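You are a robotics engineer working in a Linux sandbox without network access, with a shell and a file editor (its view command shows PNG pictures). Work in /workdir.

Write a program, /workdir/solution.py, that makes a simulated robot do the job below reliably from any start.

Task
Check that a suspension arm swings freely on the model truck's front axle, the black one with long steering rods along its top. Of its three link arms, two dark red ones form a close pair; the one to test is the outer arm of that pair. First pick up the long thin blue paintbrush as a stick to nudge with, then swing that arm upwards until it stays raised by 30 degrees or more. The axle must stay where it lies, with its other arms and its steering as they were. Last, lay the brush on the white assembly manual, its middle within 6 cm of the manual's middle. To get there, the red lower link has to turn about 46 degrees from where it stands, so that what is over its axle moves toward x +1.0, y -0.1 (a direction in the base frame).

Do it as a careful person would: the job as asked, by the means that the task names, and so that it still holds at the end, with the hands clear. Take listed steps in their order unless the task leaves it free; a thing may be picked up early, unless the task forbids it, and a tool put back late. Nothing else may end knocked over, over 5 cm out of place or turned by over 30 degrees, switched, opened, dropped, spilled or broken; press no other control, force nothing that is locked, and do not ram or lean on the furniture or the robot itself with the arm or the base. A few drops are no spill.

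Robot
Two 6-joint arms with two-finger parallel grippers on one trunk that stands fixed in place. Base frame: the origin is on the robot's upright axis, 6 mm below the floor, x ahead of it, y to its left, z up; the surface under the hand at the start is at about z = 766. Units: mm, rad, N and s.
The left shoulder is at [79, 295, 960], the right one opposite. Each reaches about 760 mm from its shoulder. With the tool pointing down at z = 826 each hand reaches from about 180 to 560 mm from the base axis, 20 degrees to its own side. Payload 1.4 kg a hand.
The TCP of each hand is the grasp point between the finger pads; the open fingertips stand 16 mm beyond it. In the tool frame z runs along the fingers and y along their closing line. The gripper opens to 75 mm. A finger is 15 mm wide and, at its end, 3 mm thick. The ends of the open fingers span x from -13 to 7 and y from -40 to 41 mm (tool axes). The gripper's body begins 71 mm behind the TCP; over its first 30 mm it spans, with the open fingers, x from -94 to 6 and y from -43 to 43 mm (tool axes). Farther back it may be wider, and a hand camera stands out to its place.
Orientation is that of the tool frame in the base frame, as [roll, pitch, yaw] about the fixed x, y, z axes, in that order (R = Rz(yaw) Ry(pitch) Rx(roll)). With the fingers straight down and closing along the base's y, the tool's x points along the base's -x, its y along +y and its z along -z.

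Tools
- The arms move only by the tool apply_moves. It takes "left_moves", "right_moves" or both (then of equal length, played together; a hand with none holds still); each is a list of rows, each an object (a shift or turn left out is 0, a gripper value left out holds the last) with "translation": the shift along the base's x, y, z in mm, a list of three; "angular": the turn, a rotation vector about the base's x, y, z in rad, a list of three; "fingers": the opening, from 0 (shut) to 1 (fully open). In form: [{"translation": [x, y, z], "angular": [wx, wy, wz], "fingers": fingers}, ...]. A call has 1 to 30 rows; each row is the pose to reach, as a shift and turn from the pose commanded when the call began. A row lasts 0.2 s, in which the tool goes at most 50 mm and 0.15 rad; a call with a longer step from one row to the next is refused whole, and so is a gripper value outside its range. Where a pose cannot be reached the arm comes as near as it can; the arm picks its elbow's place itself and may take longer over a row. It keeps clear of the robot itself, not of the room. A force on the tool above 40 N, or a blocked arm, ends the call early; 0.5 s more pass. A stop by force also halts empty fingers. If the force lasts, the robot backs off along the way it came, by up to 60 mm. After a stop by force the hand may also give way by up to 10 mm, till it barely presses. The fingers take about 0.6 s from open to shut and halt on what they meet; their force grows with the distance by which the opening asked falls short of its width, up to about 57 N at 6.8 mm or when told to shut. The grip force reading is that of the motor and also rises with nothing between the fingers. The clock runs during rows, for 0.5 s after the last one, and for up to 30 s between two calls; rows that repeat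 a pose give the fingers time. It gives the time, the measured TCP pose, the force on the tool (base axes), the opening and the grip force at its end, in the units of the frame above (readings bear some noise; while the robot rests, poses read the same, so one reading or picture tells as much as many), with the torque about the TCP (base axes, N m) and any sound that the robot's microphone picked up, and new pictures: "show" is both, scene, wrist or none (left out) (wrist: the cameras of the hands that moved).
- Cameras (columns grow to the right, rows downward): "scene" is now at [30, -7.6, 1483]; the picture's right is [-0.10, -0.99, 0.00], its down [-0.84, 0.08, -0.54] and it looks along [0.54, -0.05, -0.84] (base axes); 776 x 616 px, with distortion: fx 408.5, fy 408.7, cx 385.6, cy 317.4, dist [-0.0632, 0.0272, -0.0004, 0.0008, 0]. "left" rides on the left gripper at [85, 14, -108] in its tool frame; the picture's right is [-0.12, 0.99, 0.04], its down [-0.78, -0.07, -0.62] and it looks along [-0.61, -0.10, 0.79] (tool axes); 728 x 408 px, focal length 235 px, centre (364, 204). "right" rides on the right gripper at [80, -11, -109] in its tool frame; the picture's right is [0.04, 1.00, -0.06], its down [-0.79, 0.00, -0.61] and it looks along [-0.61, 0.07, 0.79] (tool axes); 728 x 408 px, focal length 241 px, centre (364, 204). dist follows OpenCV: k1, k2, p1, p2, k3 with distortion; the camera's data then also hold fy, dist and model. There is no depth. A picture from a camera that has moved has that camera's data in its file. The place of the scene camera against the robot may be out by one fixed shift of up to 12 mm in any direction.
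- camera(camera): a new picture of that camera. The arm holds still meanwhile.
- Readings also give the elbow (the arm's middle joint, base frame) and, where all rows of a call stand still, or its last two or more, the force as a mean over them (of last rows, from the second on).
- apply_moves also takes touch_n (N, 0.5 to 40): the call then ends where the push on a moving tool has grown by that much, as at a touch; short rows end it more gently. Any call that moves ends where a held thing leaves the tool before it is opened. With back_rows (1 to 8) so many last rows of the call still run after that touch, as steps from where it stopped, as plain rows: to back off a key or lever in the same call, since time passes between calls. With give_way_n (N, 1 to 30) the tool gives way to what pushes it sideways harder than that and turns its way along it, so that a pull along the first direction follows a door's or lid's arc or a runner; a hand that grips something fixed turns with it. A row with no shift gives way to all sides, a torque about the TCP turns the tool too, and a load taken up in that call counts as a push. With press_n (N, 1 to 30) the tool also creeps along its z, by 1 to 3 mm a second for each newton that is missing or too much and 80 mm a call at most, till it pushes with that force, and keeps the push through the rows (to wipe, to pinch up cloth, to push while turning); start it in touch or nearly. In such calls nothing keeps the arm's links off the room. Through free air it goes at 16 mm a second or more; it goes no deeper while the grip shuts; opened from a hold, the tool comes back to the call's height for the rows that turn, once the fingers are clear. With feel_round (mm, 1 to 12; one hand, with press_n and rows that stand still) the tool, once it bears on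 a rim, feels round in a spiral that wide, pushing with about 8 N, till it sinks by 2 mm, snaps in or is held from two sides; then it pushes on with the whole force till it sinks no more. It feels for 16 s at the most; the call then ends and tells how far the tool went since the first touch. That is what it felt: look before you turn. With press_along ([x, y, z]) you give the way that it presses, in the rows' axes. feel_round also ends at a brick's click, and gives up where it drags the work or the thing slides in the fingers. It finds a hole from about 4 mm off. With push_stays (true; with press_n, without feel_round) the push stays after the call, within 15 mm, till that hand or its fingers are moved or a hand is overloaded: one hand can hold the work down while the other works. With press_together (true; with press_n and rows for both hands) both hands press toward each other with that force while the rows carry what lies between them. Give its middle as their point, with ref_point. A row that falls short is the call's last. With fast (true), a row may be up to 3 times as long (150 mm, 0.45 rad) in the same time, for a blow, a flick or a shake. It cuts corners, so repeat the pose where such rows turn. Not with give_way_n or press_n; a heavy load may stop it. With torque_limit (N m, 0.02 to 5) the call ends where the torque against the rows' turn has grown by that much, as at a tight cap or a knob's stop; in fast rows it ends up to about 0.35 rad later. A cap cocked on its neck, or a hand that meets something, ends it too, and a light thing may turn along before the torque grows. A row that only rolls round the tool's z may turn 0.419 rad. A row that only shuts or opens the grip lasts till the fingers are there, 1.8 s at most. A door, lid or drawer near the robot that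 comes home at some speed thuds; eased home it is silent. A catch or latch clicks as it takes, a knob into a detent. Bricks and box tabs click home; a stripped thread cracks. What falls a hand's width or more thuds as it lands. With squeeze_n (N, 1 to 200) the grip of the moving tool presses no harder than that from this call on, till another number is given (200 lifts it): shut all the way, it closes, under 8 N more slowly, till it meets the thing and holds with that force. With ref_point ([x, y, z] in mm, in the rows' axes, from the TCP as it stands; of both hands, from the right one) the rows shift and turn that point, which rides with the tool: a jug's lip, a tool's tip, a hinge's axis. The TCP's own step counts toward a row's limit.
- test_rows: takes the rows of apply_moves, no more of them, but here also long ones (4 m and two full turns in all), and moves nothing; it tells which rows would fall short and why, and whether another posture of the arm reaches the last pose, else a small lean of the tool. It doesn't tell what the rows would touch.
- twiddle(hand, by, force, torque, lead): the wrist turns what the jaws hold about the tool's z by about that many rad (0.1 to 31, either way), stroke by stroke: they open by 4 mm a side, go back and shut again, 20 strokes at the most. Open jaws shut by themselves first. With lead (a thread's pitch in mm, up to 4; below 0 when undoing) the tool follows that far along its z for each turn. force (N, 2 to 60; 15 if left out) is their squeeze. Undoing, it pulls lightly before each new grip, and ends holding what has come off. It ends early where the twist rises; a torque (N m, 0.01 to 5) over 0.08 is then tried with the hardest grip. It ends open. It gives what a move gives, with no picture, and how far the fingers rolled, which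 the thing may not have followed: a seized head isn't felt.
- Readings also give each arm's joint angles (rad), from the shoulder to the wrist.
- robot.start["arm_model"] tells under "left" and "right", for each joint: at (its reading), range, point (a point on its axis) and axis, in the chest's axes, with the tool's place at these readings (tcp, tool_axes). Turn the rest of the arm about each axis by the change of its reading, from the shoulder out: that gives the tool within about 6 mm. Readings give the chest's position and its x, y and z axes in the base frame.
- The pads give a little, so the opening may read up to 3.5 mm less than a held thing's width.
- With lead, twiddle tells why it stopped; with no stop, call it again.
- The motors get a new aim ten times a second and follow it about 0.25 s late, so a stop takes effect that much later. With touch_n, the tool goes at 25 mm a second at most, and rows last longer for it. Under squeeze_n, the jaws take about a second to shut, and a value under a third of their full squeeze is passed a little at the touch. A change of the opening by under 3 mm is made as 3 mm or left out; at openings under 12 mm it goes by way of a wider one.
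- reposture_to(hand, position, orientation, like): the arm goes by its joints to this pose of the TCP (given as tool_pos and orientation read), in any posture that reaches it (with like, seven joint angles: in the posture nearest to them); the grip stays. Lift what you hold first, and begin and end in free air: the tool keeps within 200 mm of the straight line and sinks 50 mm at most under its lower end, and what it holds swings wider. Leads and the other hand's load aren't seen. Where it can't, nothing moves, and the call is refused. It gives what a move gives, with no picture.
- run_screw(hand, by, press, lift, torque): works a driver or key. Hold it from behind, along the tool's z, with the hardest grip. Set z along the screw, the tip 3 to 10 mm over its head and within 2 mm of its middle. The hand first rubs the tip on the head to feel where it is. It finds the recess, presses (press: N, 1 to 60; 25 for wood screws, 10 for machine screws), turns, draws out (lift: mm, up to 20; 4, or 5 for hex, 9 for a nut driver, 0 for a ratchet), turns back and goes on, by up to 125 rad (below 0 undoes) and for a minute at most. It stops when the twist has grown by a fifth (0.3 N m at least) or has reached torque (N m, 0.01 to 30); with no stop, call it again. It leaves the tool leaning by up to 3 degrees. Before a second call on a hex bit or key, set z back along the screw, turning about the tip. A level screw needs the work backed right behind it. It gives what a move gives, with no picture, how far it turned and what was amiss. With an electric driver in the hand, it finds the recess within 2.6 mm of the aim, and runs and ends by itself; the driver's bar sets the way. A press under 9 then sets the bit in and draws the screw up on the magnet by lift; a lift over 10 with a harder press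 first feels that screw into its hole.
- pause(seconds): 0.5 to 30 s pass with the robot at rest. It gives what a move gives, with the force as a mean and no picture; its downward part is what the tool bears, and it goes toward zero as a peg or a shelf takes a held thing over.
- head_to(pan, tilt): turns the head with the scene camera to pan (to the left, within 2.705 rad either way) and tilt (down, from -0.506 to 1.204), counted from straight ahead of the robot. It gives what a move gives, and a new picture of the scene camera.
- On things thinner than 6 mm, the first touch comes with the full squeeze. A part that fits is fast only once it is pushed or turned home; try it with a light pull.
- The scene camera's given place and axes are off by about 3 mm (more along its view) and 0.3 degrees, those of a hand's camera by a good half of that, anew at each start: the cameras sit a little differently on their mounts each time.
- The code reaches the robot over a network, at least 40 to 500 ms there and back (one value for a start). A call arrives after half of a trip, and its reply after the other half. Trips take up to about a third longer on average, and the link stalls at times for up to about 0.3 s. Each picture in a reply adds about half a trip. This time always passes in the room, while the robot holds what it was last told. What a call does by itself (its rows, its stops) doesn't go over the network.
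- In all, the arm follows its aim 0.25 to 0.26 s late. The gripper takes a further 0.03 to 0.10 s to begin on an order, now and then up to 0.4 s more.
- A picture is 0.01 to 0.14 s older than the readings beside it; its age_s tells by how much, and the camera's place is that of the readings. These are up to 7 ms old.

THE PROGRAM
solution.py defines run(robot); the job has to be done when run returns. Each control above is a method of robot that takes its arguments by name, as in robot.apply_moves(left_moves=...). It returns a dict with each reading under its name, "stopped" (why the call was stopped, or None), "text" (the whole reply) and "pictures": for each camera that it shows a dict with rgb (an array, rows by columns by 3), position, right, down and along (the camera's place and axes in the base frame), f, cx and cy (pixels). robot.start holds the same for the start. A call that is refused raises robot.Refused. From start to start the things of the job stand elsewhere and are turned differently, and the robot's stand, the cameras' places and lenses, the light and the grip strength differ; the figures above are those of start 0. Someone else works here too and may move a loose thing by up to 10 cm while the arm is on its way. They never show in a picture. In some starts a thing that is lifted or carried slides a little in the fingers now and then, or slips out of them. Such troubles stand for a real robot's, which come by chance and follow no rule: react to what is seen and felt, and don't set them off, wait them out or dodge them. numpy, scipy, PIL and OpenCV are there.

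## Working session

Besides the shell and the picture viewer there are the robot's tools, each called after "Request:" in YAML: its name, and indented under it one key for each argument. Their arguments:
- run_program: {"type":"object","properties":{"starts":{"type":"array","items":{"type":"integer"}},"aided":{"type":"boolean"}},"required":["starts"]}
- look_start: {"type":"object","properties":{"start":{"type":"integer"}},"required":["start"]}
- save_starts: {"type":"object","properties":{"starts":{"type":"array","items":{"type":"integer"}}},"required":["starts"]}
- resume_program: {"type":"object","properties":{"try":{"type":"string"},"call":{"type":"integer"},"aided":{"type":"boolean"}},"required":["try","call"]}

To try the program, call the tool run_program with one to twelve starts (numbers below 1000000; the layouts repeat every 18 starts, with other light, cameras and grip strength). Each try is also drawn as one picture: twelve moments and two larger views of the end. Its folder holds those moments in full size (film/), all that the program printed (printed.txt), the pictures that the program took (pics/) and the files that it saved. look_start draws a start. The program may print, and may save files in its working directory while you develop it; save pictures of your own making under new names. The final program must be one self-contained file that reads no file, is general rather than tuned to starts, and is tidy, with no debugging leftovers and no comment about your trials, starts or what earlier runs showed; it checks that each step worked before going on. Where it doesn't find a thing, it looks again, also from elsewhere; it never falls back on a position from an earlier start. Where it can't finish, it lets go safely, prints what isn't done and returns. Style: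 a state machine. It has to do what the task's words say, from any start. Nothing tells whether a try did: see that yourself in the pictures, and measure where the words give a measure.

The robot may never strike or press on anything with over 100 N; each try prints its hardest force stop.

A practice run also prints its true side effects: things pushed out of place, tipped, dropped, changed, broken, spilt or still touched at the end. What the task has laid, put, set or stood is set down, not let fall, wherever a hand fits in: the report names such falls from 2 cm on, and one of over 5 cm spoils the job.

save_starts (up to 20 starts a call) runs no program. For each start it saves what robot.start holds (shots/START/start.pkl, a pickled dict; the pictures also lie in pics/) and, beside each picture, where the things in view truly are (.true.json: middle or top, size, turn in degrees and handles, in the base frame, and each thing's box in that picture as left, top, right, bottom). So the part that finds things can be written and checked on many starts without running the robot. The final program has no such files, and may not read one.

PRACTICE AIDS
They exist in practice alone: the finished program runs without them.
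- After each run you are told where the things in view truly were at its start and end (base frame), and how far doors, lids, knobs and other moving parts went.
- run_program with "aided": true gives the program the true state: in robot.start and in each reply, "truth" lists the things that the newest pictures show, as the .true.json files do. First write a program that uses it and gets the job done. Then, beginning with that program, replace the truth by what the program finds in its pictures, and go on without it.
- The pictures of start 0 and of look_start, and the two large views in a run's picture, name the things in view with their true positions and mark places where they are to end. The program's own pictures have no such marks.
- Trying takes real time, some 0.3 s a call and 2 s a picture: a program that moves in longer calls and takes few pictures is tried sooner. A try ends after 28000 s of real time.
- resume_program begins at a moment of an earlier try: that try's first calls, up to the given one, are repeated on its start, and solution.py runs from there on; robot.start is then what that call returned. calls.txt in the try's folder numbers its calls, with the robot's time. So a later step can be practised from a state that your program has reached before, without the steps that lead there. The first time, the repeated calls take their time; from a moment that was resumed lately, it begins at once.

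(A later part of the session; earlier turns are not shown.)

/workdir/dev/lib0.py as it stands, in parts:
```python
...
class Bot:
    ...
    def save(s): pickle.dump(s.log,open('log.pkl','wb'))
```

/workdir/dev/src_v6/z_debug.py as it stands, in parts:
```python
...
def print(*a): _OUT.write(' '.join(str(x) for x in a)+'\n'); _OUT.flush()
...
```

Request:
run_program:
  starts: [1072,1073,1074,1075,1076,1077,1078,1079,1080]

```text
start 1072: the program ran to its end; ended at 190 s after 95 calls; force stops 0; side effects: none; picture: runs/058_start1072/film.png
truly, at the start (base frame, mm): grease brush middle [349.0, 65.0, 774.0], turned 140.0 degrees; red lower link middle [460.0, 298.0, 778.0], turned to -0.8 degrees (shut 0.0, open 53.0); assembly manual middle [558.0, -195.0, 772.0], turned 98.0 degrees; steering wheel middle [488.0, -642.0, 916.0], turned to -0.0 degrees (shut 0.0, open 35.0); red upper link middle [466.0, 273.0, 787.0], turned to -0.6 degrees (shut 0.0, open 55.0); front lower link middle [472.0, 237.0, 784.0], turned to -0.7 degrees (shut 0.0, open 45.0); receiver box middle [588.0, -484.0, 795.0], turned -81.0 degrees; radio switch middle [543.0, -642.0, 956.0], turned to -24.0 degrees (shut -24.0, open 24.0); bind button middle [603.0, -509.0, 788.0], slid to -0.0 (shut 0.0, open 2.0); throttle trigger middle [513.0, -677.0, 872.0], turned to -0.0 degrees (shut 0.0, open 22.0); drag link middle [538.0, 243.0, 819.0], turned to 0.4 degrees (shut 0.0, open -70.0); radio transmitter middle [534.0, -663.0, 877.0], turned -147.0 degrees; tie rod middle [539.0, 262.0, 814.0], turned to -0.0 degrees (shut 0.0, open 33.0); front axle middle [527.0, 263.0, 787.0], turned 96.0 degrees; right steering knuckle middle [523.0, 349.0,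 790.0], turned to 0.0 degrees (shut 0.0, open 32.0); left steering knuckle middle [541.0, 177.0, 790.0], turned to 0.0 degrees (shut 0.0, open 32.0)
truly, at the end (base frame, mm): grease brush middle [552.0, -208.0, 780.0], turned -56.0 degrees; red lower link middle [474.0, 299.0, 812.0], turned to 42.1 degrees (shut 0.0, open 53.0); assembly manual middle [558.0, -195.0, 772.0], turned 98.0 degrees; upper case spine middle [448.0, 509.0, 777.0], turned to 0.2 degrees (shut 0.0, open 100.0); bit handle middle [474.0, 487.0, 786.0], turned 130.0 degrees; steering wheel middle [488.0, -642.0, 916.0], turned to -0.0 degrees (shut 0.0, open 35.0); tool case middle [492.0, 458.0, 779.0], turned -50.0 degrees; tool case lid middle [493.0, 455.0, 775.0], turned to 0.2 degrees (shut 0.0, open 100.0); hex bit middle [509.0, 481.0, 783.0], turned 130.0 degrees; hex bit middle [515.0, 471.0, 783.0], turned 130.0 degrees; radio switch middle [543.0, -642.0, 956.0], turned to -24.0 degrees (shut -24.0, open 24.0); hex bit middle [524.0, 463.0, 783.0], turned 130.0 degrees; hex bit middle [530.0, 453.0, 783.0], turned 130.0 degrees; right front stub shaft middle [520.0, 365.0, 787.0], turned to 0.0 degrees (shut 0.0, open 360.0); hex bit middle [538.0, 444.0, 783.0], turned 130.0 degrees; red upper link middle [466.0, 273.0, 787.0], turned to -0.9 degrees (shut 0.0, open 55.0)
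truly, parts that move: red lower link turns from 0 (shut) to 53 (open) degrees: -0.8 at the start, -0.8 to 42.1 on the way, 42.1 at the end; steering wheel turns from 0 (shut) to 35 (open) degrees: -0 at the start, -0 to -0 on the way, -0 at the end; red upper link turns from 0 (shut) to 55 (open) degrees: -0.6 at the start, -0.9 to -0.6 on the way, -0.9 at the end; front lower link turns from 0 (shut) to 45 (open) degrees: -0.7 at the start, -0.9 to -0.7 on the way, -0.9 at the end; radio switch turns from -24 (shut) to 24 (open) degrees: -24 at the start, -24 to -24 on the way, -24 at the end; bind button slides from 0 (shut) to 2 (open) mm: -0 at the start, -0 to -0 on the way, -0 at the end; throttle trigger turns from 0 (shut) to 22 (open) degrees: -0 at the start, -0 to -0 on the way, -0 at the end; drag link turns from 0 (shut) to -70 (open) degrees: 0.4 at the start, 0.4 to 0.6 on the way, 0.6 at the end
Done: the arm stays raised by 39 degrees, and the brush lies 23 mm from the manual's middle.

start 1073: the program ran to its end; ended at 195 s after 97 calls; force stops 0; side effects: none; picture: runs/058_start1073/film.png
truly, at the start (base frame, mm): grease brush middle [342.0, -108.0, 773.0], turned -123.0 degrees; red lower link middle [460.0, 284.0, 776.0], turned to -1.1 degrees (shut 0.0, open 53.0); assembly manual middle [581.0, -216.0, 771.0], turned 95.0 degrees; receiver box middle [520.0, -516.0, 794.0], turned -119.0 degrees; red upper link middle [465.0, 259.0, 786.0], turned to -0.8 degrees (shut 0.0, open 55.0); front lower link middle [469.0, 222.0, 783.0], turned to -0.8 degrees (shut 0.0, open 45.0); servo plug middle [454.0, 162.0, 773.0], turned 24.0 degrees; drag link middle [534.0, 227.0, 817.0], turned to 0.3 degrees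 (shut 0.0, open -70.0); tie rod middle [538.0, 246.0, 813.0], turned to -1.7 degrees (shut 0.0, open 33.0); radio switch middle [558.0, -666.0, 955.0], turned to -24.0 degrees (shut -24.0, open 24.0); servo lead middle [467.0, 107.0, 776.0]; front axle middle [526.0, 246.0, 786.0], turned 94.0 degrees; right steering knuckle middle [525.0, 332.0, 789.0], turned to 1.7 degrees (shut 0.0, open 32.0); left steering knuckle middle [537.0, 160.0, 789.0], turned to 1.7 degrees (shut 0.0, open 32.0); servo horn middle [644.0, -438.0, 811.0], turned to 25.0 degrees (shut 0.0, open 90.0); radio transmitter middle [579.0, -675.0, 876.0], turned -55.0 degrees
truly, at the end (base frame, mm): grease brush middle [568.0, -230.0, 779.0], turned 83.0 degrees; red lower link middle [475.0, 284.0, 812.0], turned to 42.5 degrees (shut 0.0, open 53.0); assembly manual middle [581.0, -216.0, 771.0], turned 95.0 degrees; upper case spine middle [498.0, 563.0, 776.0], turned to 0.1 degrees (shut 0.0, open 100.0); bit handle middle [513.0, 532.0, 786.0], turned 108.0 degrees; tool case middle [519.0, 497.0, 778.0], turned -72.0 degrees; bind button middle [516.0, -545.0, 787.0], slid to -0.0 (shut 0.0, open 2.0); tool case lid middle [519.0, 494.0, 774.0], turned to 0.2 degrees (shut 0.0, open 100.0); receiver box middle [520.0, -516.0, 794.0], turned -119.0 degrees; hex bit middle [544.0, 512.0, 782.0], turned 108.0 degrees; hex bit middle [547.0, 501.0, 782.0], turned 108.0 degrees; right front stub shaft middle [523.0, 348.0, 785.0], turned to 0.0 degrees (shut 0.0, open 360.0); hex bit middle [551.0, 490.0, 782.0], turned 108.0 degrees; hex bit middle [553.0, 478.0, 782.0], turned 108.0 degrees; radio switch middle [558.0, -666.0, 955.0], turned to -24.0 degrees (shut -24.0, open 24.0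); right steering knuckle middle [525.0, 332.0, 789.0], turned to 1.9 degrees (shut 0.0, open 32.0)
truly, parts that move: red lower link turns from 0 (shut) to 53 (open) degrees: -1.1 at the start, -1.1 to 42.5 on the way, 42.5 at the end; red upper link turns from 0 (shut) to 55 (open) degrees: -0.8 at the start, -1.2 to -0.8 on the way, -1.2 at the end; front lower link turns from 0 (shut) to 45 (open) degrees: -0.8 at the start, -1.2 to -0.8 on the way, -1.2 at the end; drag link turns from 0 (shut) to -70 (open) degrees: 0.3 at the start, 0.3 to 0.6 on the way, 0.6 at the end; tie rod turns from 0 (shut) to 33 (open) degrees: -1.7 at the start, -1.9 to -1.7 on the way, -1.9 at the end; radio switch turns from -24 (shut) to 24 (open) degrees: -24 at the start, -24 to -24 on the way, -24 at the end; right steering knuckle turns from 0 (shut) to 32 (open) degrees: 1.7 at the start, 1.7 to 1.9 on the way, 1.9 at the end; left steering knuckle turns from 0 (shut) to 32 (open) degrees: 1.7 at the start, 1.7 to 1.9 on the way, 1.9 at the end
Done: the arm stays raised by 42 degrees, and the brush lies 11 mm from the manual's middle.

start 1074: the program ran to its end; ended at 187 s after 96 calls; force stops 0; side effects: none; picture: runs/058_start1074/film.png
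truly, at the start (base frame, mm): grease brush middle [305.0, 2.0, 765.0], turned 176.0 degrees; red lower link middle [436.0, 312.0, 768.0], turned to -0.8 degrees (shut 0.0, open 53.0); assembly manual middle [460.0, -185.0, 763.0], turned -81.0 degrees; red upper link middle [441.0, 287.0, 778.0], turned to -0.6 degrees (shut 0.0, open 55.0); front lower link middle [443.0, 250.0, 775.0], turned to -0.6 degrees (shut 0.0, open 45.0); drag link middle [510.0, 251.0, 810.0], turned to 0.4 degrees (shut 0.0, open -70.0); tie rod middle [513.0, 270.0, 804.0], turned to -0.0 degrees (shut 0.0, open 33.0); right steering knuckle middle [504.0, 357.0, 781.0], turned to 0.0 degrees (shut 0.0, open 32.0); link bracket middle [433.0, 35.0, 765.0], turned -33.0 degrees; right front stub shaft middle [502.0, 374.0, 777.0], turned to 0.0 degrees (shut 0.0, open 360.0); front axle middle [501.0, 271.0, 778.0], turned 91.0 degrees; loop strap length middle [503.0, 47.0, 817.0], turned to -0.0 degrees (shut 0.0, open 75.0); loop strap length middle [499.0, 51.0, 812.0], turned to -0.1 degrees (shut 0.0, open 75.0); loop strap length middle [496.0, 53.0, 803.0], turned to -0.1 degrees (shut 0.0, open 75.0); loop strap length middle [495.0, 53.0, 793.0], turned to -0.1 degrees (shut 0.0, open 75.0); hex bit middle [487.0, 476.0, 773.0], turned 38.0 degrees
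truly, at the end (base frame, mm): grease brush middle [453.0, -190.0, 771.0], turned -174.0 degrees; red lower link middle [453.0, 312.0, 805.0], turned to 45.6 degrees (shut 0.0, open 53.0); assembly manual middle [460.0, -185.0, 763.0], turned -81.0 degrees; steering wheel middle [436.0, -694.0, 907.0], turned to -0.0 degrees (shut 0.0, open 35.0); hex bit middle [487.0, 476.0, 773.0], turned 38.0 degrees; hex bit middle [496.0, 484.0, 773.0], turned 38.0 degrees; radio transmitter middle [476.0, -663.0, 868.0], turned -84.0 degrees; hex bit middle [504.0, 492.0, 773.0], turned 38.0 degrees; red upper link middle [441.0, 286.0, 778.0], turned to -1.0 degrees (shut 0.0, open 55.0); right front stub shaft middle [502.0, 374.0, 777.0], turned to 0.0 degrees (shut 0.0, open 360.0); hex bit middle [514.0, 497.0, 773.0], turned 38.0 degrees; tool case middle [511.0, 528.0, 770.0], turned -142.0 degrees; right steering knuckle middle [503.0, 357.0, 781.0], turned to 0.1 degrees (shut 0.0, open 32.0); tool case lid middle [508.0, 527.0, 765.0], turned to 0.2 degrees (shut 0.0, open 100.0); hex bit middle [523.0, 505.0, 773.0], turned 38.0 degrees; hex bit middle [532.0, 511.0, 773.0], turned 38.0 degrees
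truly, parts that move: red lower link turns from 0 (shut) to 53 (open) degrees: -0.8 at the start, -0.8 to 45.6 on the way, 45.6 at the end; red upper link turns from 0 (shut) to 55 (open) degrees: -0.6 at the start, -1 to -0.6 on the way, -1 at the end; front lower link turns from 0 (shut) to 45 (open) degrees: -0.6 at the start, -1 to -0.6 on the way, -1 at the end; drag link turns from 0 (shut) to -70 (open) degrees: 0.4 at the start, 0.4 to 0.7 on the way, 0.7 at the end; tie rod turns from 0 (shut) to 33 (open) degrees: -0 at the start, -0.1 to -0 on the way, -0.1 at the end; right steering knuckle turns from 0 (shut) to 32 (open) degrees: 0 at the start, 0 to 0.1 on the way, 0.1 at the end; right front stub shaft turns from 0 (shut) to 360 (open) degrees: 0 at the start, 0 to 0 on the way, 0 at the end; loop strap length turns from 0 (shut) to 75 (open) degrees: -0 at the start, -0 to -0 on the way, -0 at the end
Done: the arm stays raised by 46 degrees, and the brush lies 10 mm from the manual's middle.

start 1075: the program ran to its end; ended at 208 s after 93 calls; force stops 0; side effects: none; picture: runs/058_start1075/film.png
truly, at the start (base frame, mm): grease brush middle [238.0, -38.0, 770.0], turned -163.0 degrees; red lower link middle [467.0, 249.0, 774.0], turned to -0.8 degrees (shut 0.0, open 53.0); assembly manual middle [456.0, -276.0, 768.0], turned 77.0 degrees; link bracket middle [423.0, -47.0, 770.0], turned -107.0 degrees; red upper link middle [470.0, 223.0, 783.0], turned to -0.6 degrees (shut 0.0, open 55.0); loop strap length middle [523.0, -49.0, 823.0], turned to -0.0 degrees (shut 0.0, open 75.0); front lower link middle [470.0, 187.0, 780.0], turned to -0.6 degrees (shut 0.0, open 45.0); loop strap length middle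 [523.0, -41.0, 822.0], turned to -0.0 degrees (shut 0.0, open 75.0); loop strap middle [523.0, -71.0, 811.0], turned to -0.0 degrees (shut 0.0, open 75.0); loop strap length middle [522.0, -36.0, 817.0], turned to -0.0 degrees (shut 0.0, open 75.0); loop strap length middle [520.0, -33.0, 808.0], turned to -0.1 degrees (shut 0.0, open 75.0); loop strap length middle [519.0, -32.0, 798.0], turned to -0.1 degrees (shut 0.0, open 75.0); loop strap length middle [518.0, -32.0, 785.0], turned to -0.0 degrees (shut 0.0, open 75.0); drag link middle [536.0, 183.0, 815.0], turned to 0.4 degrees (shut 0.0, open -70.0); tie rod middle [541.0, 202.0, 810.0], turned to -0.0 degrees (shut 0.0, open 33.0); servo lead middle [491.0, 30.0, 770.0]
truly, at the end (base frame, mm): grease brush middle [476.0, -281.0, 776.0], turned 161.0 degrees; red lower link middle [482.0, 248.0, 808.0], turned to 42.1 degrees (shut 0.0, open 53.0); assembly manual middle [456.0, -276.0, 768.0], turned 77.0 degrees; receiver box middle [462.0, -573.0, 791.0], turned -33.0 degrees; receiver switch middle [468.0, -601.0, 791.0], turned to -24.0 degrees (shut -24.0, open 24.0); upper case spine middle [513.0, 479.0, 772.0], turned to 0.2 degrees (shut 0.0, open 100.0); bit handle middle [534.0, 456.0, 781.0], turned 124.0 degrees; radio transmitter middle [477.0, -722.0, 873.0], turned -64.0 degrees; steering wheel middle [450.0, -765.0, 912.0], turned to -0.0 degrees (shut 0.0, open 35.0); manual page middle [456.0, -276.0, 771.0], its own corners [[566.0, -413.0, 772.0], [616.0, -204.0, 771.0], [345.0, -140.0, 771.0], [296.0, -349.0, 772.0]], 100% lying open; tool case middle [548.0, 427.0, 774.0], turned -56.0 degrees; tool case lid middle [549.0, 424.0, 770.0], turned to 0.2 degrees (shut 0.0, open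 100.0); hex bit middle [566.0, 446.0, 778.0], turned 124.0 degrees; hex bit middle [571.0, 436.0, 778.0], turned 124.0 degrees; right front stub shaft middle [538.0, 306.0, 782.0], turned to 0.0 degrees (shut 0.0, open 360.0); red upper link middle [470.0, 223.0, 783.0], turned to -0.9 degrees (shut 0.0, open 55.0)
truly, parts that move: red lower link turns from 0 (shut) to 53 (open) degrees: -0.8 at the start, -0.8 to 42.1 on the way, 42.1 at the end; red upper link turns from 0 (shut) to 55 (open) degrees: -0.6 at the start, -0.9 to -0.6 on the way, -0.9 at the end; loop strap length turns from 0 (shut) to 75 (open) degrees: -0 at the start, -0 to -0 on the way, -0 at the end; front lower link turns from 0 (shut) to 45 (open) degrees: -0.6 at the start, -0.9 to -0.6 on the way, -0.9 at the end; loop strap length turns from 0 (shut) to 75 (open) degrees: -0 at the start, -0 to -0 on the way, -0 at the end; loop strap turns from 0 (shut) to 75 (open) degrees: -0 at the start, -0 to -0 on the way, -0 at the end; loop strap length turns from 0 (shut) to 75 (open) degrees: -0 at the start, -0 to -0 on the way, -0 at the end; loop strap length turns from 0 (shut) to 75 (open) degrees: -0.1 at the start, -0.1 to -0.1 on the way, -0.1 at the end
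Done: the arm stays raised by 43 degrees, and the brush lies 21 mm from the manual's middle.

start 1076: the program ran to its end; ended at 140 s after 76 calls; force stops 0; side effects: none; picture: runs/058_start1076/film.png
truly, at the start (base frame, mm): grease brush middle [238.0, -77.0, 762.0], turned -99.0 degrees; red lower link middle [498.0, 266.0, 765.0], turned to -0.8 degrees (shut 0.0, open 53.0); assembly manual middle [473.0, -259.0, 760.0], turned -89.0 degrees; red upper link middle [500.0, 240.0, 775.0], turned to -0.6 degrees (shut 0.0, open 55.0); front lower link middle [499.0, 204.0, 772.0], turned to -0.6 degrees (shut 0.0, open 45.0); drag link middle [565.0, 197.0, 807.0], turned to 0.4 degrees (shut 0.0, open -70.0); tie rod middle [570.0, 216.0, 801.0], turned to -0.0 degrees (shut 0.0, open 33.0); front axle middle [558.0, 218.0, 775.0], turned 85.0 degrees; left steering knuckle middle [556.0, 132.0, 778.0], turned to 0.0 degrees (shut 0.0, open 32.0); right steering knuckle middle [571.0, 303.0, 778.0], turned to 0.0 degrees (shut 0.0, open 32.0); tool case middle [510.0, 397.0, 767.0], turned -50.0 degrees; tool case lid middle [511.0, 394.0, 762.0], turned to 0.2 degrees (shut 0.0, open 100.0); servo lead middle [511.0, 66.0, 762.0]; bit handle middle [492.0, 426.0, 774.0], turned 130.0 degrees; upper case spine middle [467.0, 447.0, 765.0], turned to 0.2 degrees (shut 0.0, open 100.0); loop strap length middle [556.0, 2.0, 814.0], turned to -0.0 degrees (shut 0.0, open 75.0)
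truly, at the end (base frame, mm): grease brush middle [471.0, -270.0, 767.0], turned -179.0 degrees; red lower link middle [514.0, 264.0, 802.0], turned to 45.2 degrees (shut 0.0, open 53.0); assembly manual middle [473.0, -259.0, 760.0], turned -89.0 degrees; steering wheel middle [410.0, -690.0, 904.0], turned to -0.0 degrees (shut 0.0, open 35.0); receiver box middle [410.0, -582.0, 783.0], turned -83.0 degrees; upper case spine middle [467.0, 447.0, 765.0], turned to 0.2 degrees (shut 0.0, open 100.0); bit handle middle [492.0, 426.0, 774.0], turned 130.0 degrees; tool case middle [510.0, 397.0, 767.0], turned -50.0 degrees; tool case lid middle [511.0, 394.0, 762.0], turned to 0.2 degrees (shut 0.0, open 100.0); throttle trigger middle [422.0, -732.0, 860.0], turned to -0.0 degrees (shut 0.0, open 22.0); hex bit middle [526.0, 419.0, 770.0], turned 130.0 degrees; hex bit middle [533.0, 410.0, 770.0], turned 130.0 degrees; radio transmitter middle [446.0, -726.0, 865.0], turned -166.0 degrees; servo horn middle [560.0, -475.0, 800.0], turned to 25.0 degrees (shut 0.0, open 90.0); hex bit middle [541.0, 402.0, 770.0], turned 130.0 degrees; spare servo middle [551.0, -473.0, 777.0], turned -47.0 degrees
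truly, parts that move: red lower link turns from 0 (shut) to 53 (open) degrees: -0.8 at the start, -0.8 to 45.2 on the way, 45.2 at the end; red upper link turns from 0 (shut) to 55 (open) degrees: -0.6 at the start, -0.9 to -0.6 on the way, -0.9 at the end; front lower link turns from 0 (shut) to 45 (open) degrees: -0.6 at the start, -0.9 to -0.6 on the way, -0.9 at the end; drag link turns from 0 (shut) to -70 (open) degrees: 0.4 at the start, 0.4 to 0.6 on the way, 0.6 at the end; tie rod turns from 0 (shut) to 33 (open) degrees: -0 at the start, -0.1 to -0 on the way, -0.1 at the end; left steering knuckle turns from 0 (shut) to 32 (open) degrees: 0 at the start, 0 to 0.1 on the way, 0.1 at the end; right steering knuckle turns from 0 (shut) to 32 (open) degrees: 0 at the start, 0 to 0.1 on the way, 0.1 at the end; tool case lid turns from 0 (shut) to 100 (open) degrees: 0.2 at the start, 0.2 to 0.2 on the way, 0.2 at the end
Done: the arm stays raised by 44 degrees, and the brush lies 17 mm from the manual's middle.

start 1077: the program ran to its end; ended at 176 s after 95 calls; force stops 0; side effects: none; picture: runs/058_start1077/film.png
truly, at the start (base frame, mm): grease brush middle [276.0, 24.0, 758.0], turned 82.0 degrees; red lower link middle [446.0, 295.0, 761.0], turned to -0.8 degrees (shut 0.0, open 53.0); assembly manual middle [481.0, -218.0, 756.0], turned -82.0 degrees; link bracket middle [438.0, -1.0, 758.0], turned -91.0 degrees; red upper link middle [451.0, 270.0, 771.0], turned to -0.6 degrees (shut 0.0, open 55.0); loop strap length middle [537.0, 41.0, 810.0], turned to -0.0 degrees (shut 0.0, open 75.0); loop strap length middle [534.0, 47.0, 805.0], turned to -0.0 degrees (shut 0.0, open 75.0); loop strap length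 middle [532.0, 49.0, 796.0], turned to -0.1 degrees (shut 0.0, open 75.0); servo lead middle [492.0, 103.0, 758.0]; loop strap length middle [530.0, 50.0, 785.0], turned to -0.1 degrees (shut 0.0, open 75.0); front lower link middle [454.0, 234.0, 768.0], turned to -0.6 degrees (shut 0.0, open 45.0); loop strap length middle [530.0, 49.0, 773.0], turned to -0.0 degrees (shut 0.0, open 75.0); drag link middle [521.0, 236.0, 802.0], turned to 0.4 degrees (shut 0.0, open -70.0); tie rod middle [523.0, 255.0, 797.0], turned to -0.0 degrees (shut 0.0, open 33.0); right steering knuckle middle [513.0, 342.0, 774.0], turned to 0.0 degrees (shut 0.0, open 32.0); right front stub shaft middle [512.0, 358.0, 770.0], turned to 0.0 degrees (shut 0.0, open 360.0)
truly, at the end (base frame, mm): grease brush middle [482.0, -223.0, 764.0], turned -175.0 degrees; red lower link middle [462.0, 296.0, 797.0], turned to 43.8 degrees (shut 0.0, open 53.0); assembly manual middle [481.0, -218.0, 756.0], turned -82.0 degrees; radio switch middle [519.0, -663.0, 939.0], turned to -24.0 degrees (shut -24.0, open 24.0); hex bit middle [518.0, 453.0, 766.0], turned 48.0 degrees; receiver box middle [522.0, -480.0, 779.0], turned -62.0 degrees; steering wheel middle [492.0, -711.0, 900.0], turned to -0.0 degrees (shut 0.0, open 35.0); hex bit middle [525.0, 462.0, 766.0], turned 48.0 degrees; hex bit middle [532.0, 471.0, 766.0], turned 48.0 degrees; tool case middle [532.0, 510.0, 763.0], turned -132.0 degrees; tool case lid middle [529.0, 508.0, 758.0], turned to 0.2 degrees (shut 0.0, open 100.0); right front stub shaft middle [511.0, 358.0, 770.0], turned to 0.0 degrees (shut 0.0, open 360.0); red upper link middle [451.0, 270.0, 771.0], turned to -0.8 degrees (shut 0.0, open 55.0); right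 steering knuckle middle [513.0, 342.0, 774.0], turned to 0.1 degrees (shut 0.0, open 32.0); hex bit middle [541.0, 479.0, 766.0], turned 48.0 degrees; hex bit middle [548.0, 488.0, 766.0], turned 48.0 degrees
truly, parts that move: red lower link turns from 0 (shut) to 53 (open) degrees: -0.8 at the start, -0.8 to 43.8 on the way, 43.8 at the end; red upper link turns from 0 (shut) to 55 (open) degrees: -0.6 at the start, -0.8 to -0.6 on the way, -0.8 at the end; loop strap length turns from 0 (shut) to 75 (open) degrees: -0 at the start, -0 to -0 on the way, -0 at the end; loop strap length turns from 0 (shut) to 75 (open) degrees: -0 at the start, -0 to -0 on the way, -0 at the end; loop strap length turns from 0 (shut) to 75 (open) degrees: -0.1 at the start, -0.1 to -0.1 on the way, -0.1 at the end; loop strap length turns from 0 (shut) to 75 (open) degrees: -0.1 at the start, -0.1 to -0.1 on the way, -0.1 at the end; front lower link turns from 0 (shut) to 45 (open) degrees: -0.6 at the start, -0.8 to -0.6 on the way, -0.8 at the end; loop strap length turns from 0 (shut) to 75 (open) degrees: -0 at the start, -0 to -0 on the way, -0 at the end
Done: the arm stays raised by 43 degrees, and the brush lies 12 mm from the manual's middle.

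start 1078: the program ran to its end; ended at 138 s after 73 calls; force stops 0; side effects: none; picture: runs/058_start1078/film.png
truly, at the start (base frame, mm): grease brush middle [243.0, 57.0, 771.0], turned -49.0 degrees; red lower link middle [463.0, 239.0, 775.0], turned to -0.8 degrees (shut 0.0, open 53.0); assembly manual middle [467.0, -267.0, 769.0], turned 88.0 degrees; hook strap middle [490.0, -31.0, 845.0], turned to -0.0 degrees (shut 0.0, open 75.0); loop strap middle [463.0, 4.0, 813.0], turned to -0.0 degrees (shut 0.0, open 75.0); hook strap length middle [489.0, -24.0, 830.0], turned to -0.0 degrees (shut 0.0, open 75.0); loop strap length middle [472.0, 11.0, 820.0], turned to -0.0 degrees (shut 0.0, open 75.0); loop strap length middle [480.0, 17.0, 824.0], turned to -0.0 degrees (shut 0.0, open 75.0); hook strap length middle [488.0, -17.0, 813.0], turned to -0.0 degrees (shut 0.0, open 75.0); loop strap length middle [485.0, 23.0, 823.0], turned to -0.0 degrees (shut 0.0, open 75.0); hook strap length middle [487.0, -12.0, 799.0], turned to -0.0 degrees (shut 0.0, open 75.0); hook strap length middle [488.0, -10.0, 786.0], turned to -0.0 degrees (shut 0.0, open 75.0); red upper link middle [466.0, 214.0, 784.0], turned to -0.6 degrees (shut 0.0, open 55.0); battery tray middle [505.0, 27.0, 790.0], turned 179.0 degrees; front lower link middle [466.0, 177.0, 781.0], turned to -0.6 degrees (shut 0.0, open 45.0); servo lead middle [483.0, 94.0, 775.0]
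truly, at the end (base frame, mm): grease brush middle [478.0, -272.0, 777.0], turned 177.0 degrees; red lower link middle [478.0, 239.0, 809.0], turned to 42.3 degrees (shut 0.0, open 53.0); assembly manual middle [467.0, -267.0, 769.0], turned 88.0 degrees; steering wheel middle [414.0, -717.0, 913.0], turned to -0.0 degrees (shut 0.0, open 35.0); receiver box middle [453.0, -572.0, 793.0], turned -107.0 degrees; bind button middle [456.0, -601.0, 785.0], slid to -0.0 (shut 0.0, open 2.0); upper case spine middle [519.0, 499.0, 775.0], turned to 0.2 degrees (shut 0.0, open 100.0); radio transmitter middle [464.0, -706.0, 874.0], turned -109.0 degrees; bit handle middle [535.0, 468.0, 784.0], turned 108.0 degrees; tool case middle [541.0, 432.0, 777.0], turned -72.0 degrees; tool case lid middle [541.0, 429.0, 772.0], turned to 0.2 degrees (shut 0.0, open 100.0); servo horn middle [567.0, -445.0, 809.0], turned to 25.0 degrees (shut 0.0, open 90.0); spare servo middle [557.0, -445.0, 786.0], turned -37.0 degrees; hex bit middle [566.0, 448.0, 780.0], turned 108.0 degrees; manual page middle [467.0, -267.0, 772.0], its own corners [[603.0, -379.0, 773.0], [609.0, -164.0, 772.0], [331.0, -156.0, 772.0], [325.0, -371.0, 773.0]], 100% lying open; hex bit middle [568.0, 436.0, 780.0], turned 108.0 degrees
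truly, parts that move: red lower link turns from 0 (shut) to 53 (open) degrees: -0.8 at the start, -0.8 to 42.3 on the way, 42.3 at the end; hook strap turns from 0 (shut) to 75 (open) degrees: -0 at the start, -0 to -0 on the way, -0 at the end; loop strap turns from 0 (shut) to 75 (open) degrees: -0 at the start, -0 to -0 on the way, -0 at the end; hook strap length turns from 0 (shut) to 75 (open) degrees: -0 at the start, -0 to -0 on the way, -0 at the end; loop strap length turns from 0 (shut) to 75 (open) degrees: -0 at the start, -0 to -0 on the way, -0 at the end; loop strap length turns from 0 (shut) to 75 (open) degrees: -0 at the start, -0 to -0 on the way, -0 at the end; hook strap length turns from 0 (shut) to 75 (open) degrees: -0 at the start, -0 to -0 on the way, -0 at the end; loop strap length turns from 0 (shut) to 75 (open) degrees: -0 at the start, -0 to -0 on the way, -0 at the end
Done: the arm stays raised by 42 degrees, and the brush lies 15 mm from the manual's middle.

start 1079: the program ran to its end; ended at 153 s after 73 calls; force stops 0; side effects: none; picture: runs/058_start1079/film.png
truly, at the start (base frame, mm): grease brush middle [329.0, -52.0, 766.0], turned -103.0 degrees; red lower link middle [489.0, 257.0, 770.0], turned to -0.8 degrees (shut 0.0, open 53.0); assembly manual middle [519.0, -239.0, 764.0], turned 2.0 degrees; red upper link middle [493.0, 231.0, 779.0], turned to -0.6 degrees (shut 0.0, open 55.0); front lower link middle [493.0, 195.0, 776.0], turned to -0.6 degrees (shut 0.0, open 45.0); drag link middle [560.0, 193.0, 811.0], turned to 0.4 degrees (shut 0.0, open -70.0); link bracket middle [528.0, -62.0, 767.0], turned -51.0 degrees; tie rod middle [564.0, 211.0, 806.0], turned to -0.0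 degrees (shut 0.0, open 33.0); loop strap length middle [563.0, -2.0, 818.0], turned to -0.0 degrees (shut 0.0, open 75.0); front axle middle [552.0, 213.0, 779.0], turned 89.0 degrees; loop strap length middle [561.0, 3.0, 813.0], turned to -0.0 degrees (shut 0.0, open 75.0); loop strap length middle [558.0, 6.0, 804.0], turned to -0.1 degrees (shut 0.0, open 75.0); right steering knuckle middle [559.0, 299.0, 782.0], turned to 0.0 degrees (shut 0.0, open 32.0); hex bit middle [469.0, 432.0, 774.0], turned 31.0 degrees; manual page middle [519.0, -239.0, 767.0], its own corners [[417.0, -382.0, 768.0], [632.0, -374.0, 767.0], [621.0, -96.0, 767.0], [407.0, -104.0, 768.0]], 100% lying open; left steering knuckle middle [555.0, 127.0, 782.0], turned to 0.0 degrees (shut 0.0, open 32.0)
truly, at the end (base frame, mm): grease brush middle [522.0, -236.0, 772.0], turned -87.0 degrees; red lower link middle [504.0, 256.0, 805.0], turned to 43.4 degrees (shut 0.0, open 53.0); assembly manual middle [519.0, -239.0, 764.0], turned 2.0 degrees; hex bit middle [469.0, 432.0, 774.0], turned 31.0 degrees; steering wheel middle [419.0, -713.0, 908.0], turned to -0.0 degrees (shut 0.0, open 35.0); hex bit middle [478.0, 438.0, 774.0], turned 31.0 degrees; hex bit middle [486.0, 445.0, 774.0], turned 31.0 degrees; hex bit middle [497.0, 449.0, 774.0], turned 31.0 degrees; tool case middle [497.0, 479.0, 770.0], turned -149.0 degrees; tool case lid middle [494.0, 478.0, 766.0], turned to 0.2 degrees (shut 0.0, open 100.0); hex bit middle [506.0, 455.0, 774.0], turned 31.0 degrees; receiver box middle [491.0, -557.0, 787.0], turned -37.0 degrees; hex bit middle [515.0, 460.0, 774.0], turned 31.0 degrees; bit handle middle [527.0, 491.0, 777.0], turned 31.0 degrees; radio transmitter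 middle [470.0, -716.0, 869.0], turned -126.0 degrees; servo horn middle [583.0, -425.0, 804.0], turned to 25.0 degrees (shut 0.0, open 90.0)
truly, parts that move: red lower link turns from 0 (shut) to 53 (open) degrees: -0.8 at the start, -0.8 to 43.4 on the way, 43.4 at the end; red upper link turns from 0 (shut) to 55 (open) degrees: -0.6 at the start, -1 to -0.6 on the way, -1 at the end; front lower link turns from 0 (shut) to 45 (open) degrees: -0.6 at the start, -1 to -0.6 on the way, -1 at the end; drag link turns from 0 (shut) to -70 (open) degrees: 0.4 at the start, 0.4 to 0.7 on the way, 0.7 at the end; tie rod turns from 0 (shut) to 33 (open) degrees: -0 at the start, -0.1 to -0 on the way, -0.1 at the end; loop strap length turns from 0 (shut) to 75 (open) degrees: -0 at the start, -0 to -0 on the way, -0 at the end; loop strap length turns from 0 (shut) to 75 (open) degrees: -0 at the start, -0 to -0 on the way, -0 at the end; loop strap length turns from 0 (shut) to 75 (open) degrees: -0.1 at the start, -0.1 to -0.1 on the way, -0.1 at the end
Done: the arm stays raised by 41 degrees, and the brush lies 4 mm from the manual's middle.

start 1080: the program ran to its end; ended at 229 s after 124 calls; force stops 0; side effects: none; picture: runs/058_start1080/film.png
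truly, at the start (base frame, mm): grease brush middle [238.0, -121.0, 771.0], turned -77.0 degrees; red lower link middle [504.0, 266.0, 774.0], turned to -0.8 degrees (shut 0.0, open 53.0); assembly manual middle [487.0, -194.0, 769.0], turned -97.0 degrees; front lower link middle [503.0, 204.0, 781.0], turned to -0.6 degrees (shut 0.0, open 45.0); red upper link middle [505.0, 241.0, 784.0], turned to -0.6 degrees (shut 0.0, open 55.0); link bracket middle [495.0, -40.0, 771.0], turned 5.0 degrees; manual page middle [487.0, -194.0, 772.0], its own corners [[362.0, -71.0, 773.0], [336.0, -284.0, 772.0], [612.0, -318.0, 772.0], [638.0, -104.0, 773.0]], 100% lying open; drag link middle [569.0, 197.0, 815.0], turned to 0.4 degrees (shut 0.0, open -70.0); tie rod middle [574.0, 215.0, 810.0], turned to -0.0 degrees (shut 0.0, open 33.0); loop strap length middle [557.0, 2.0, 823.0], turned to -0.0 degrees (shut 0.0, open 75.0); loop strap length middle [555.0, 8.0, 818.0], turned to -0.0 degrees (shut 0.0, open 75.0); front axle middle [562.0, 218.0, 784.0], turned 84.0 degrees; loop strap length middle [553.0, 11.0, 809.0], turned to -0.1 degrees (shut 0.0, open 75.0); left steering knuckle middle [559.0, 132.0, 787.0], turned to 0.0 degrees (shut 0.0, open 32.0); loop strap length middle [552.0, 11.0, 798.0], turned to -0.1 degrees (shut 0.0, open 75.0); left front stub shaft middle [556.0, 116.0, 783.0], turned to 0.0 degrees (shut 0.0, open 360.0)
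truly, at the end (base frame, mm): grease brush middle [485.0, -207.0, 777.0], turned 175.0 degrees; red lower link middle [519.0, 265.0, 810.0], turned to 43.5 degrees (shut 0.0, open 53.0); assembly manual middle [487.0, -194.0, 769.0], turned -97.0 degrees; radio switch middle [390.0, -689.0, 952.0], turned to -24.0 degrees (shut -24.0, open 24.0); radio transmitter middle [409.0, -702.0, 874.0], turned -66.0 degrees; receiver box middle [464.0, -559.0, 792.0], turned -69.0 degrees; steering wheel middle [381.0, -744.0, 913.0], turned to -0.0 degrees (shut 0.0, open 35.0); servo horn middle [563.0, -476.0, 809.0], turned to 25.0 degrees (shut 0.0, open 90.0); spare servo middle [554.0, -476.0, 785.0], turned -36.0 degrees; red upper link middle [505.0, 241.0, 784.0], turned to -0.9 degrees (shut 0.0, open 55.0); right front stub shaft middle [577.0, 320.0, 783.0], turned to 0.0 degrees (shut 0.0, open 360.0); right steering knuckle middle [576.0, 303.0, 787.0], turned to 0.1 degrees (shut 0.0, open 32.0); pack lead middle [566.0, -616.0, 770.0]; tool case middle [608.0, 431.0, 776.0], turned -99.0 degrees; tool case lid middle [606.0, 428.0, 772.0], turned to 0.2 degrees (shut 0.0, open 100.0); teal pack's plug middle [586.0, -577.0, 770.0], turned -173.0 degrees
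truly, parts that move: red lower link turns from 0 (shut) to 53 (open) degrees: -0.8 at the start, -0.8 to 43.5 on the way, 43.5 at the end; front lower link turns from 0 (shut) to 45 (open) degrees: -0.6 at the start, -0.9 to -0.6 on the way, -0.9 at the end; red upper link turns from 0 (shut) to 55 (open) degrees: -0.6 at the start, -0.9 to -0.6 on the way, -0.9 at the end; drag link turns from 0 (shut) to -70 (open) degrees: 0.4 at the start, 0.4 to 0.6 on the way, 0.6 at the end; tie rod turns from 0 (shut) to 33 (open) degrees: -0 at the start, -0.1 to -0 on the way, -0.1 at the end; loop strap length turns from 0 (shut) to 75 (open) degrees: -0 at the start, -0 to -0 on the way, -0 at the end; loop strap length turns from 0 (shut) to 75 (open) degrees: -0 at the start, -0 to -0 on the way, -0 at the end; loop strap length turns from 0 (shut) to 75 (open) degrees: -0.1 at the start, -0.1 to -0.1 on the way, -0.1 at the end
pick_up: the hand's camera does not find the brush
Done: the arm stays raised by 43 degrees, and the brush lies 10 mm from the manual's middle.
```

View /workdir/runs/058_start1080/film.png

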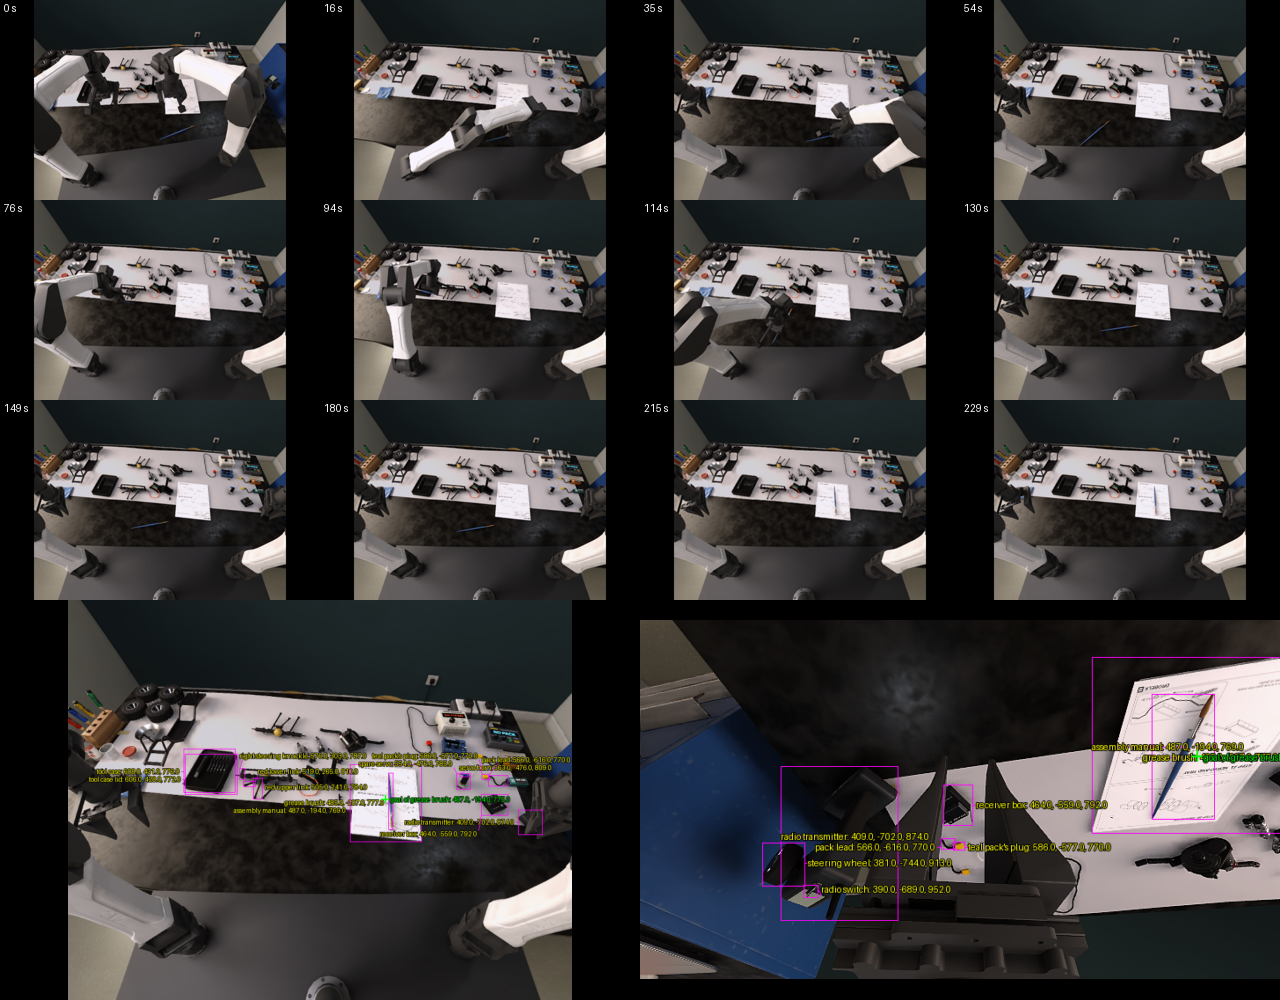

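```bash
cd /workdir && cat dev/t_axmove.py; python dev/t_axmove.py 1063; cmp solution.py runs/058_start1080/solution.py && cmp solution.py runs/057_start1063/solution.py && echo same; ls runs/058_start1080/pics | grep png | head -50; ls runs/058_start1080/film; cat runs/058_start1080/calls.txt | cut -c1-110 | head -50
```

```text
import json,sys,glob,numpy as np
from PIL import Image
from multiprocessing import Pool
exec(open('/workdir/solution.py').read()); cv2.setNumThreads(1)
def load(p):
    pic=json.load(open(p[:-3]+'json')); pic['rgb']=np.array(Image.open(p).convert('RGB')); return Camera(pic)
def one(d):
    P=[c for c in map(load,sorted(glob.glob(d+'/pics/*_scene.png'))[1:]) if abs(c.position[0]-30.1)<.5 and abs(c.position[1])<.5]
    a=find_axle(P[0],764,*AXLE_ZONE); b=find_axle(P[-1],764,*AXLE_ZONE,raised=44)
    if a is None or b is None: return d[-4:],None
    mid=np.array([11,-46,0.])
    return d[-4:],int(d[-4:])%18,round(azimuth(b.axes[:,0])-azimuth(a.axes[:,0])),round(flat_distance(a.world(mid),b.world(mid)))
if __name__=='__main__':
    D=[d for d in sorted(glob.glob('/workdir/runs/*_start1[0-9][0-9][0-9]')) if 'Done' in open(d+'/printed.txt').read() and int(d[-4:])>=int(sys.argv[1])]
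    with Pool(2) as p: print(p.map(one,D))
[('1063', 1, 1, 1), ('1064', 2, 0, 0), ('1065', 3, -1, 1), ('1066', 4, -1, 1), ('1067', 5, -1, 1), ('1068', 6, 1, 1), ('1069', 7, 1, 1), ('1070', 8, 2, 0), ('1071', 9, 0, 1), ('1072', 10, 1, 1), ('1073', 11, -1, 2), ('1074', 12, -1, 1), ('1075', 13, 0, 1), ('1076', 14, 0, 0), ('1077', 15, 0, 0), ('1078', 16, 0, 0), ('1079', 17, 0, 1), ('1080', 0, 1, 0)]
same
000_left.png
000_right.png
000_scene.png
004_scene.png
008_left.png
014_right.png
016_right.png
018_right.png
032_scene.png
036_left.png
038_left.png
043_left.png
047_left.png
052_left.png
055_left.png
058_left.png
061_left.png
063_left.png
065_left.png
069_left.png
071_left.png
073_left.png
075_left.png
078_left.png
084_left.png
095_scene.png
099_right.png
101_right.png
105_scene.png
109_left.png
111_left.png
113_left.png
125_scene.png
129_right.png
131_right.png
133_right.png
146_scene.png
150_left.png
00_0s.png
01_16s.png
02_35s.png
03_54s.png
04_76s.png
05_94s.png
06_114s.png
07_130s.png
08_149s.png
09_180s.png
10_215s.png
11_229s.png
1 3.0 s apply_moves
2 6.8 s apply_moves
3 8.0 s head_to
4 10.4 s apply_moves
5 16.4 s apply_moves
6 16.5 s camera
7 22.9 s apply_moves
8 24.4 s apply_moves
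9 28.6 s apply_moves
10 28.7 s camera
11 30.2 s apply_moves
12 30.2 s camera
13 32.1 s apply_moves
14 32.2 s camera
15 33.2 s apply_moves
16 35.0 s apply_moves
17 36.6 s apply_moves
18 40.2 s apply_moves
19 42.4 s apply_moves
20 43.4 s apply_moves
21 44.9 s apply_moves
22 46.5 s apply_moves
23 52.5 s apply_moves
24 53.5 s head_to
25 55.5 s apply_moves
26 59.3 s apply_moves
27 59.4 s camera
28 60.8 s apply_moves
29 60.9 s camera
30 62.8 s apply_moves
31 63.7 s apply_moves
32 64.9 s apply_moves
33 65.0 s camera
34 66.0 s apply_moves
35 67.6 s apply_moves
36 69.4 s apply_moves
37 69.4 s camera
38 76.1 s apply_moves
39 77.7 s apply_moves
40 78.7 s apply_moves
41 78.7 s camera
42 81.6 s apply_moves
43 81.7 s camera
44 83.5 s apply_moves
45 84.9 s apply_moves
46 85.0 s camera
47 88.2 s apply_moves
48 88.3 s camera
49 89.5 s apply_moves
50 89.6 s camera
```

```bash
cd /workdir && python - <<'E'
import glob, numpy as np
from PIL import Image, ImageDraw
D=sorted(glob.glob('runs/05[78]_start*'))
W,H=426,150
im=Image.new('RGB',(W*3,H*6+240))
for i,d in enumerate(D):
    f=sorted(glob.glob(d+'/film/*.png'))[-1]
    a=Image.open(f).convert('RGB')
    s=a.width/776
    a=a.crop([int(v*s) for v in (110,215,630,398)]).resize((W,H),Image.LANCZOS)
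    ImageDraw.Draw(a).text((3,H-12),d[-4:],fill='yellow')
    im.paste(a,(i%3*W,i//3*H))
for i,n in enumerate(('008_left','099_right','101_right')):
    a=Image.open(f'runs/058_start1080/pics/{n}.png').convert('RGB').resize((W,239),Image.LANCZOS)
    ImageDraw.Draw(a).text((3,3),'1080 '+n,fill='yellow')
    im.paste(a,(i*W,6*H))
im.save('dev/vend6.png')
b=[(415,-292,418,-288),(452,-158,464,-162),(542,-159,537,-153),(474,-288,472,-293),(538,-244,534,-255),(574,-95,582,-114),(541,-228,537,-229),(494,-213,488,-201),(550,-223,548,-231),(552,-208,558,-195),(568,-230,581,-216),(453,-190,460,-185),(476,-281,456,-276),(471,-270,473,-259),(482,-223,481,-218),(478,-272,467,-267),(522,-236,519,-239),(485,-207,487,-194)]
print([round(float(np.hypot(a-c,b_-d))) for a,b_,c,d in b])
E
```

```text
[5, 13, 8, 5, 12, 21, 4, 13, 8, 14, 19, 9, 21, 11, 5, 12, 4, 13]
```

View /workdir/dev/vend6.png

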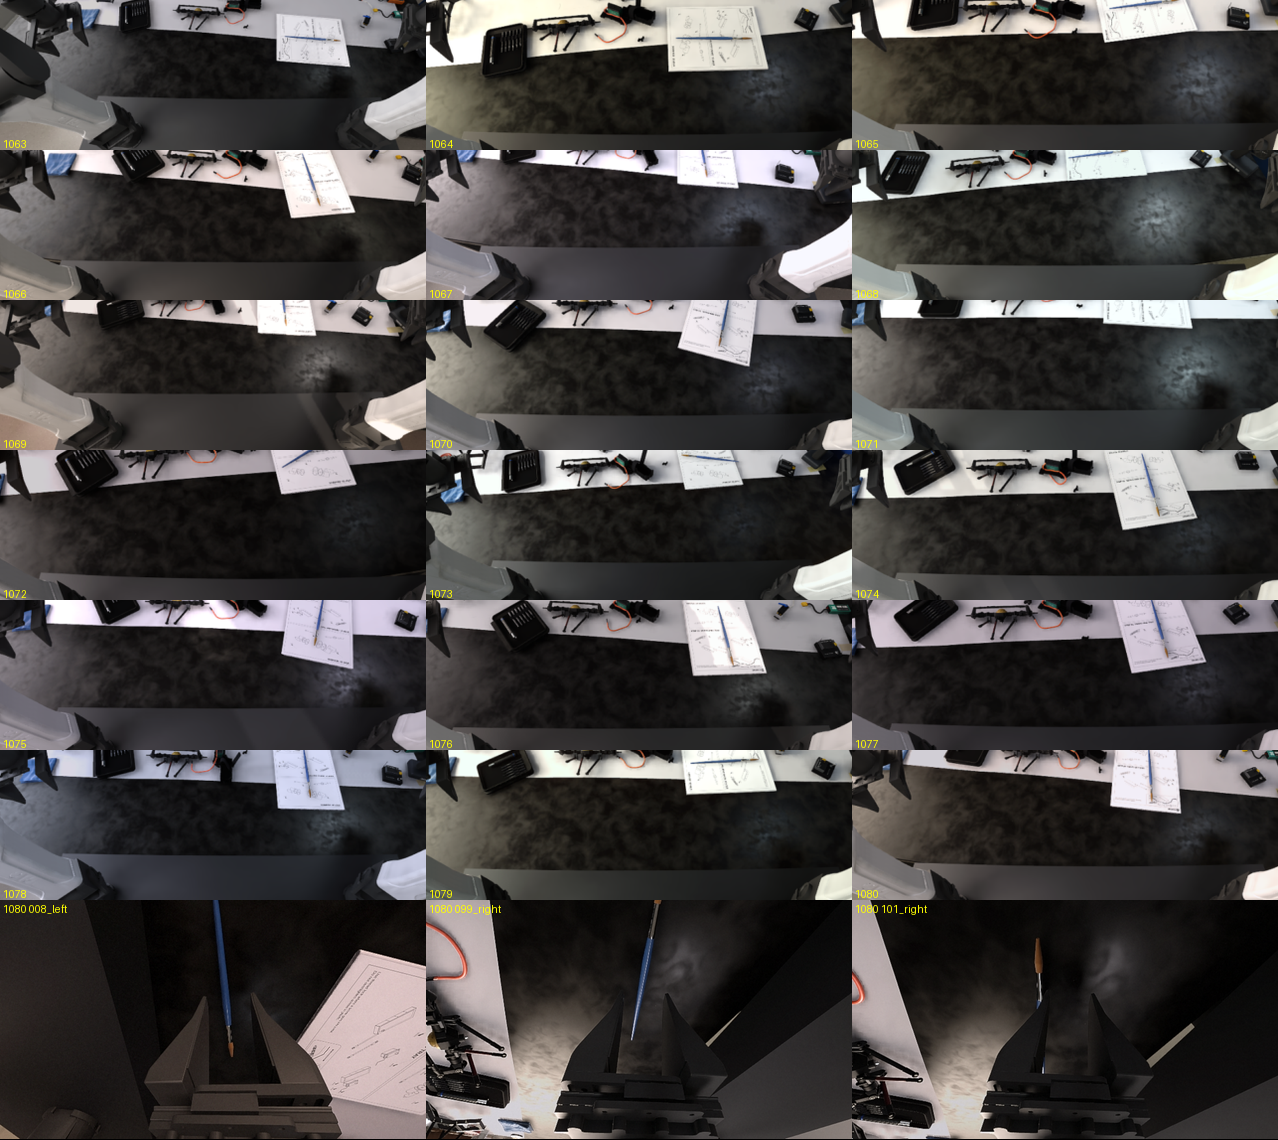

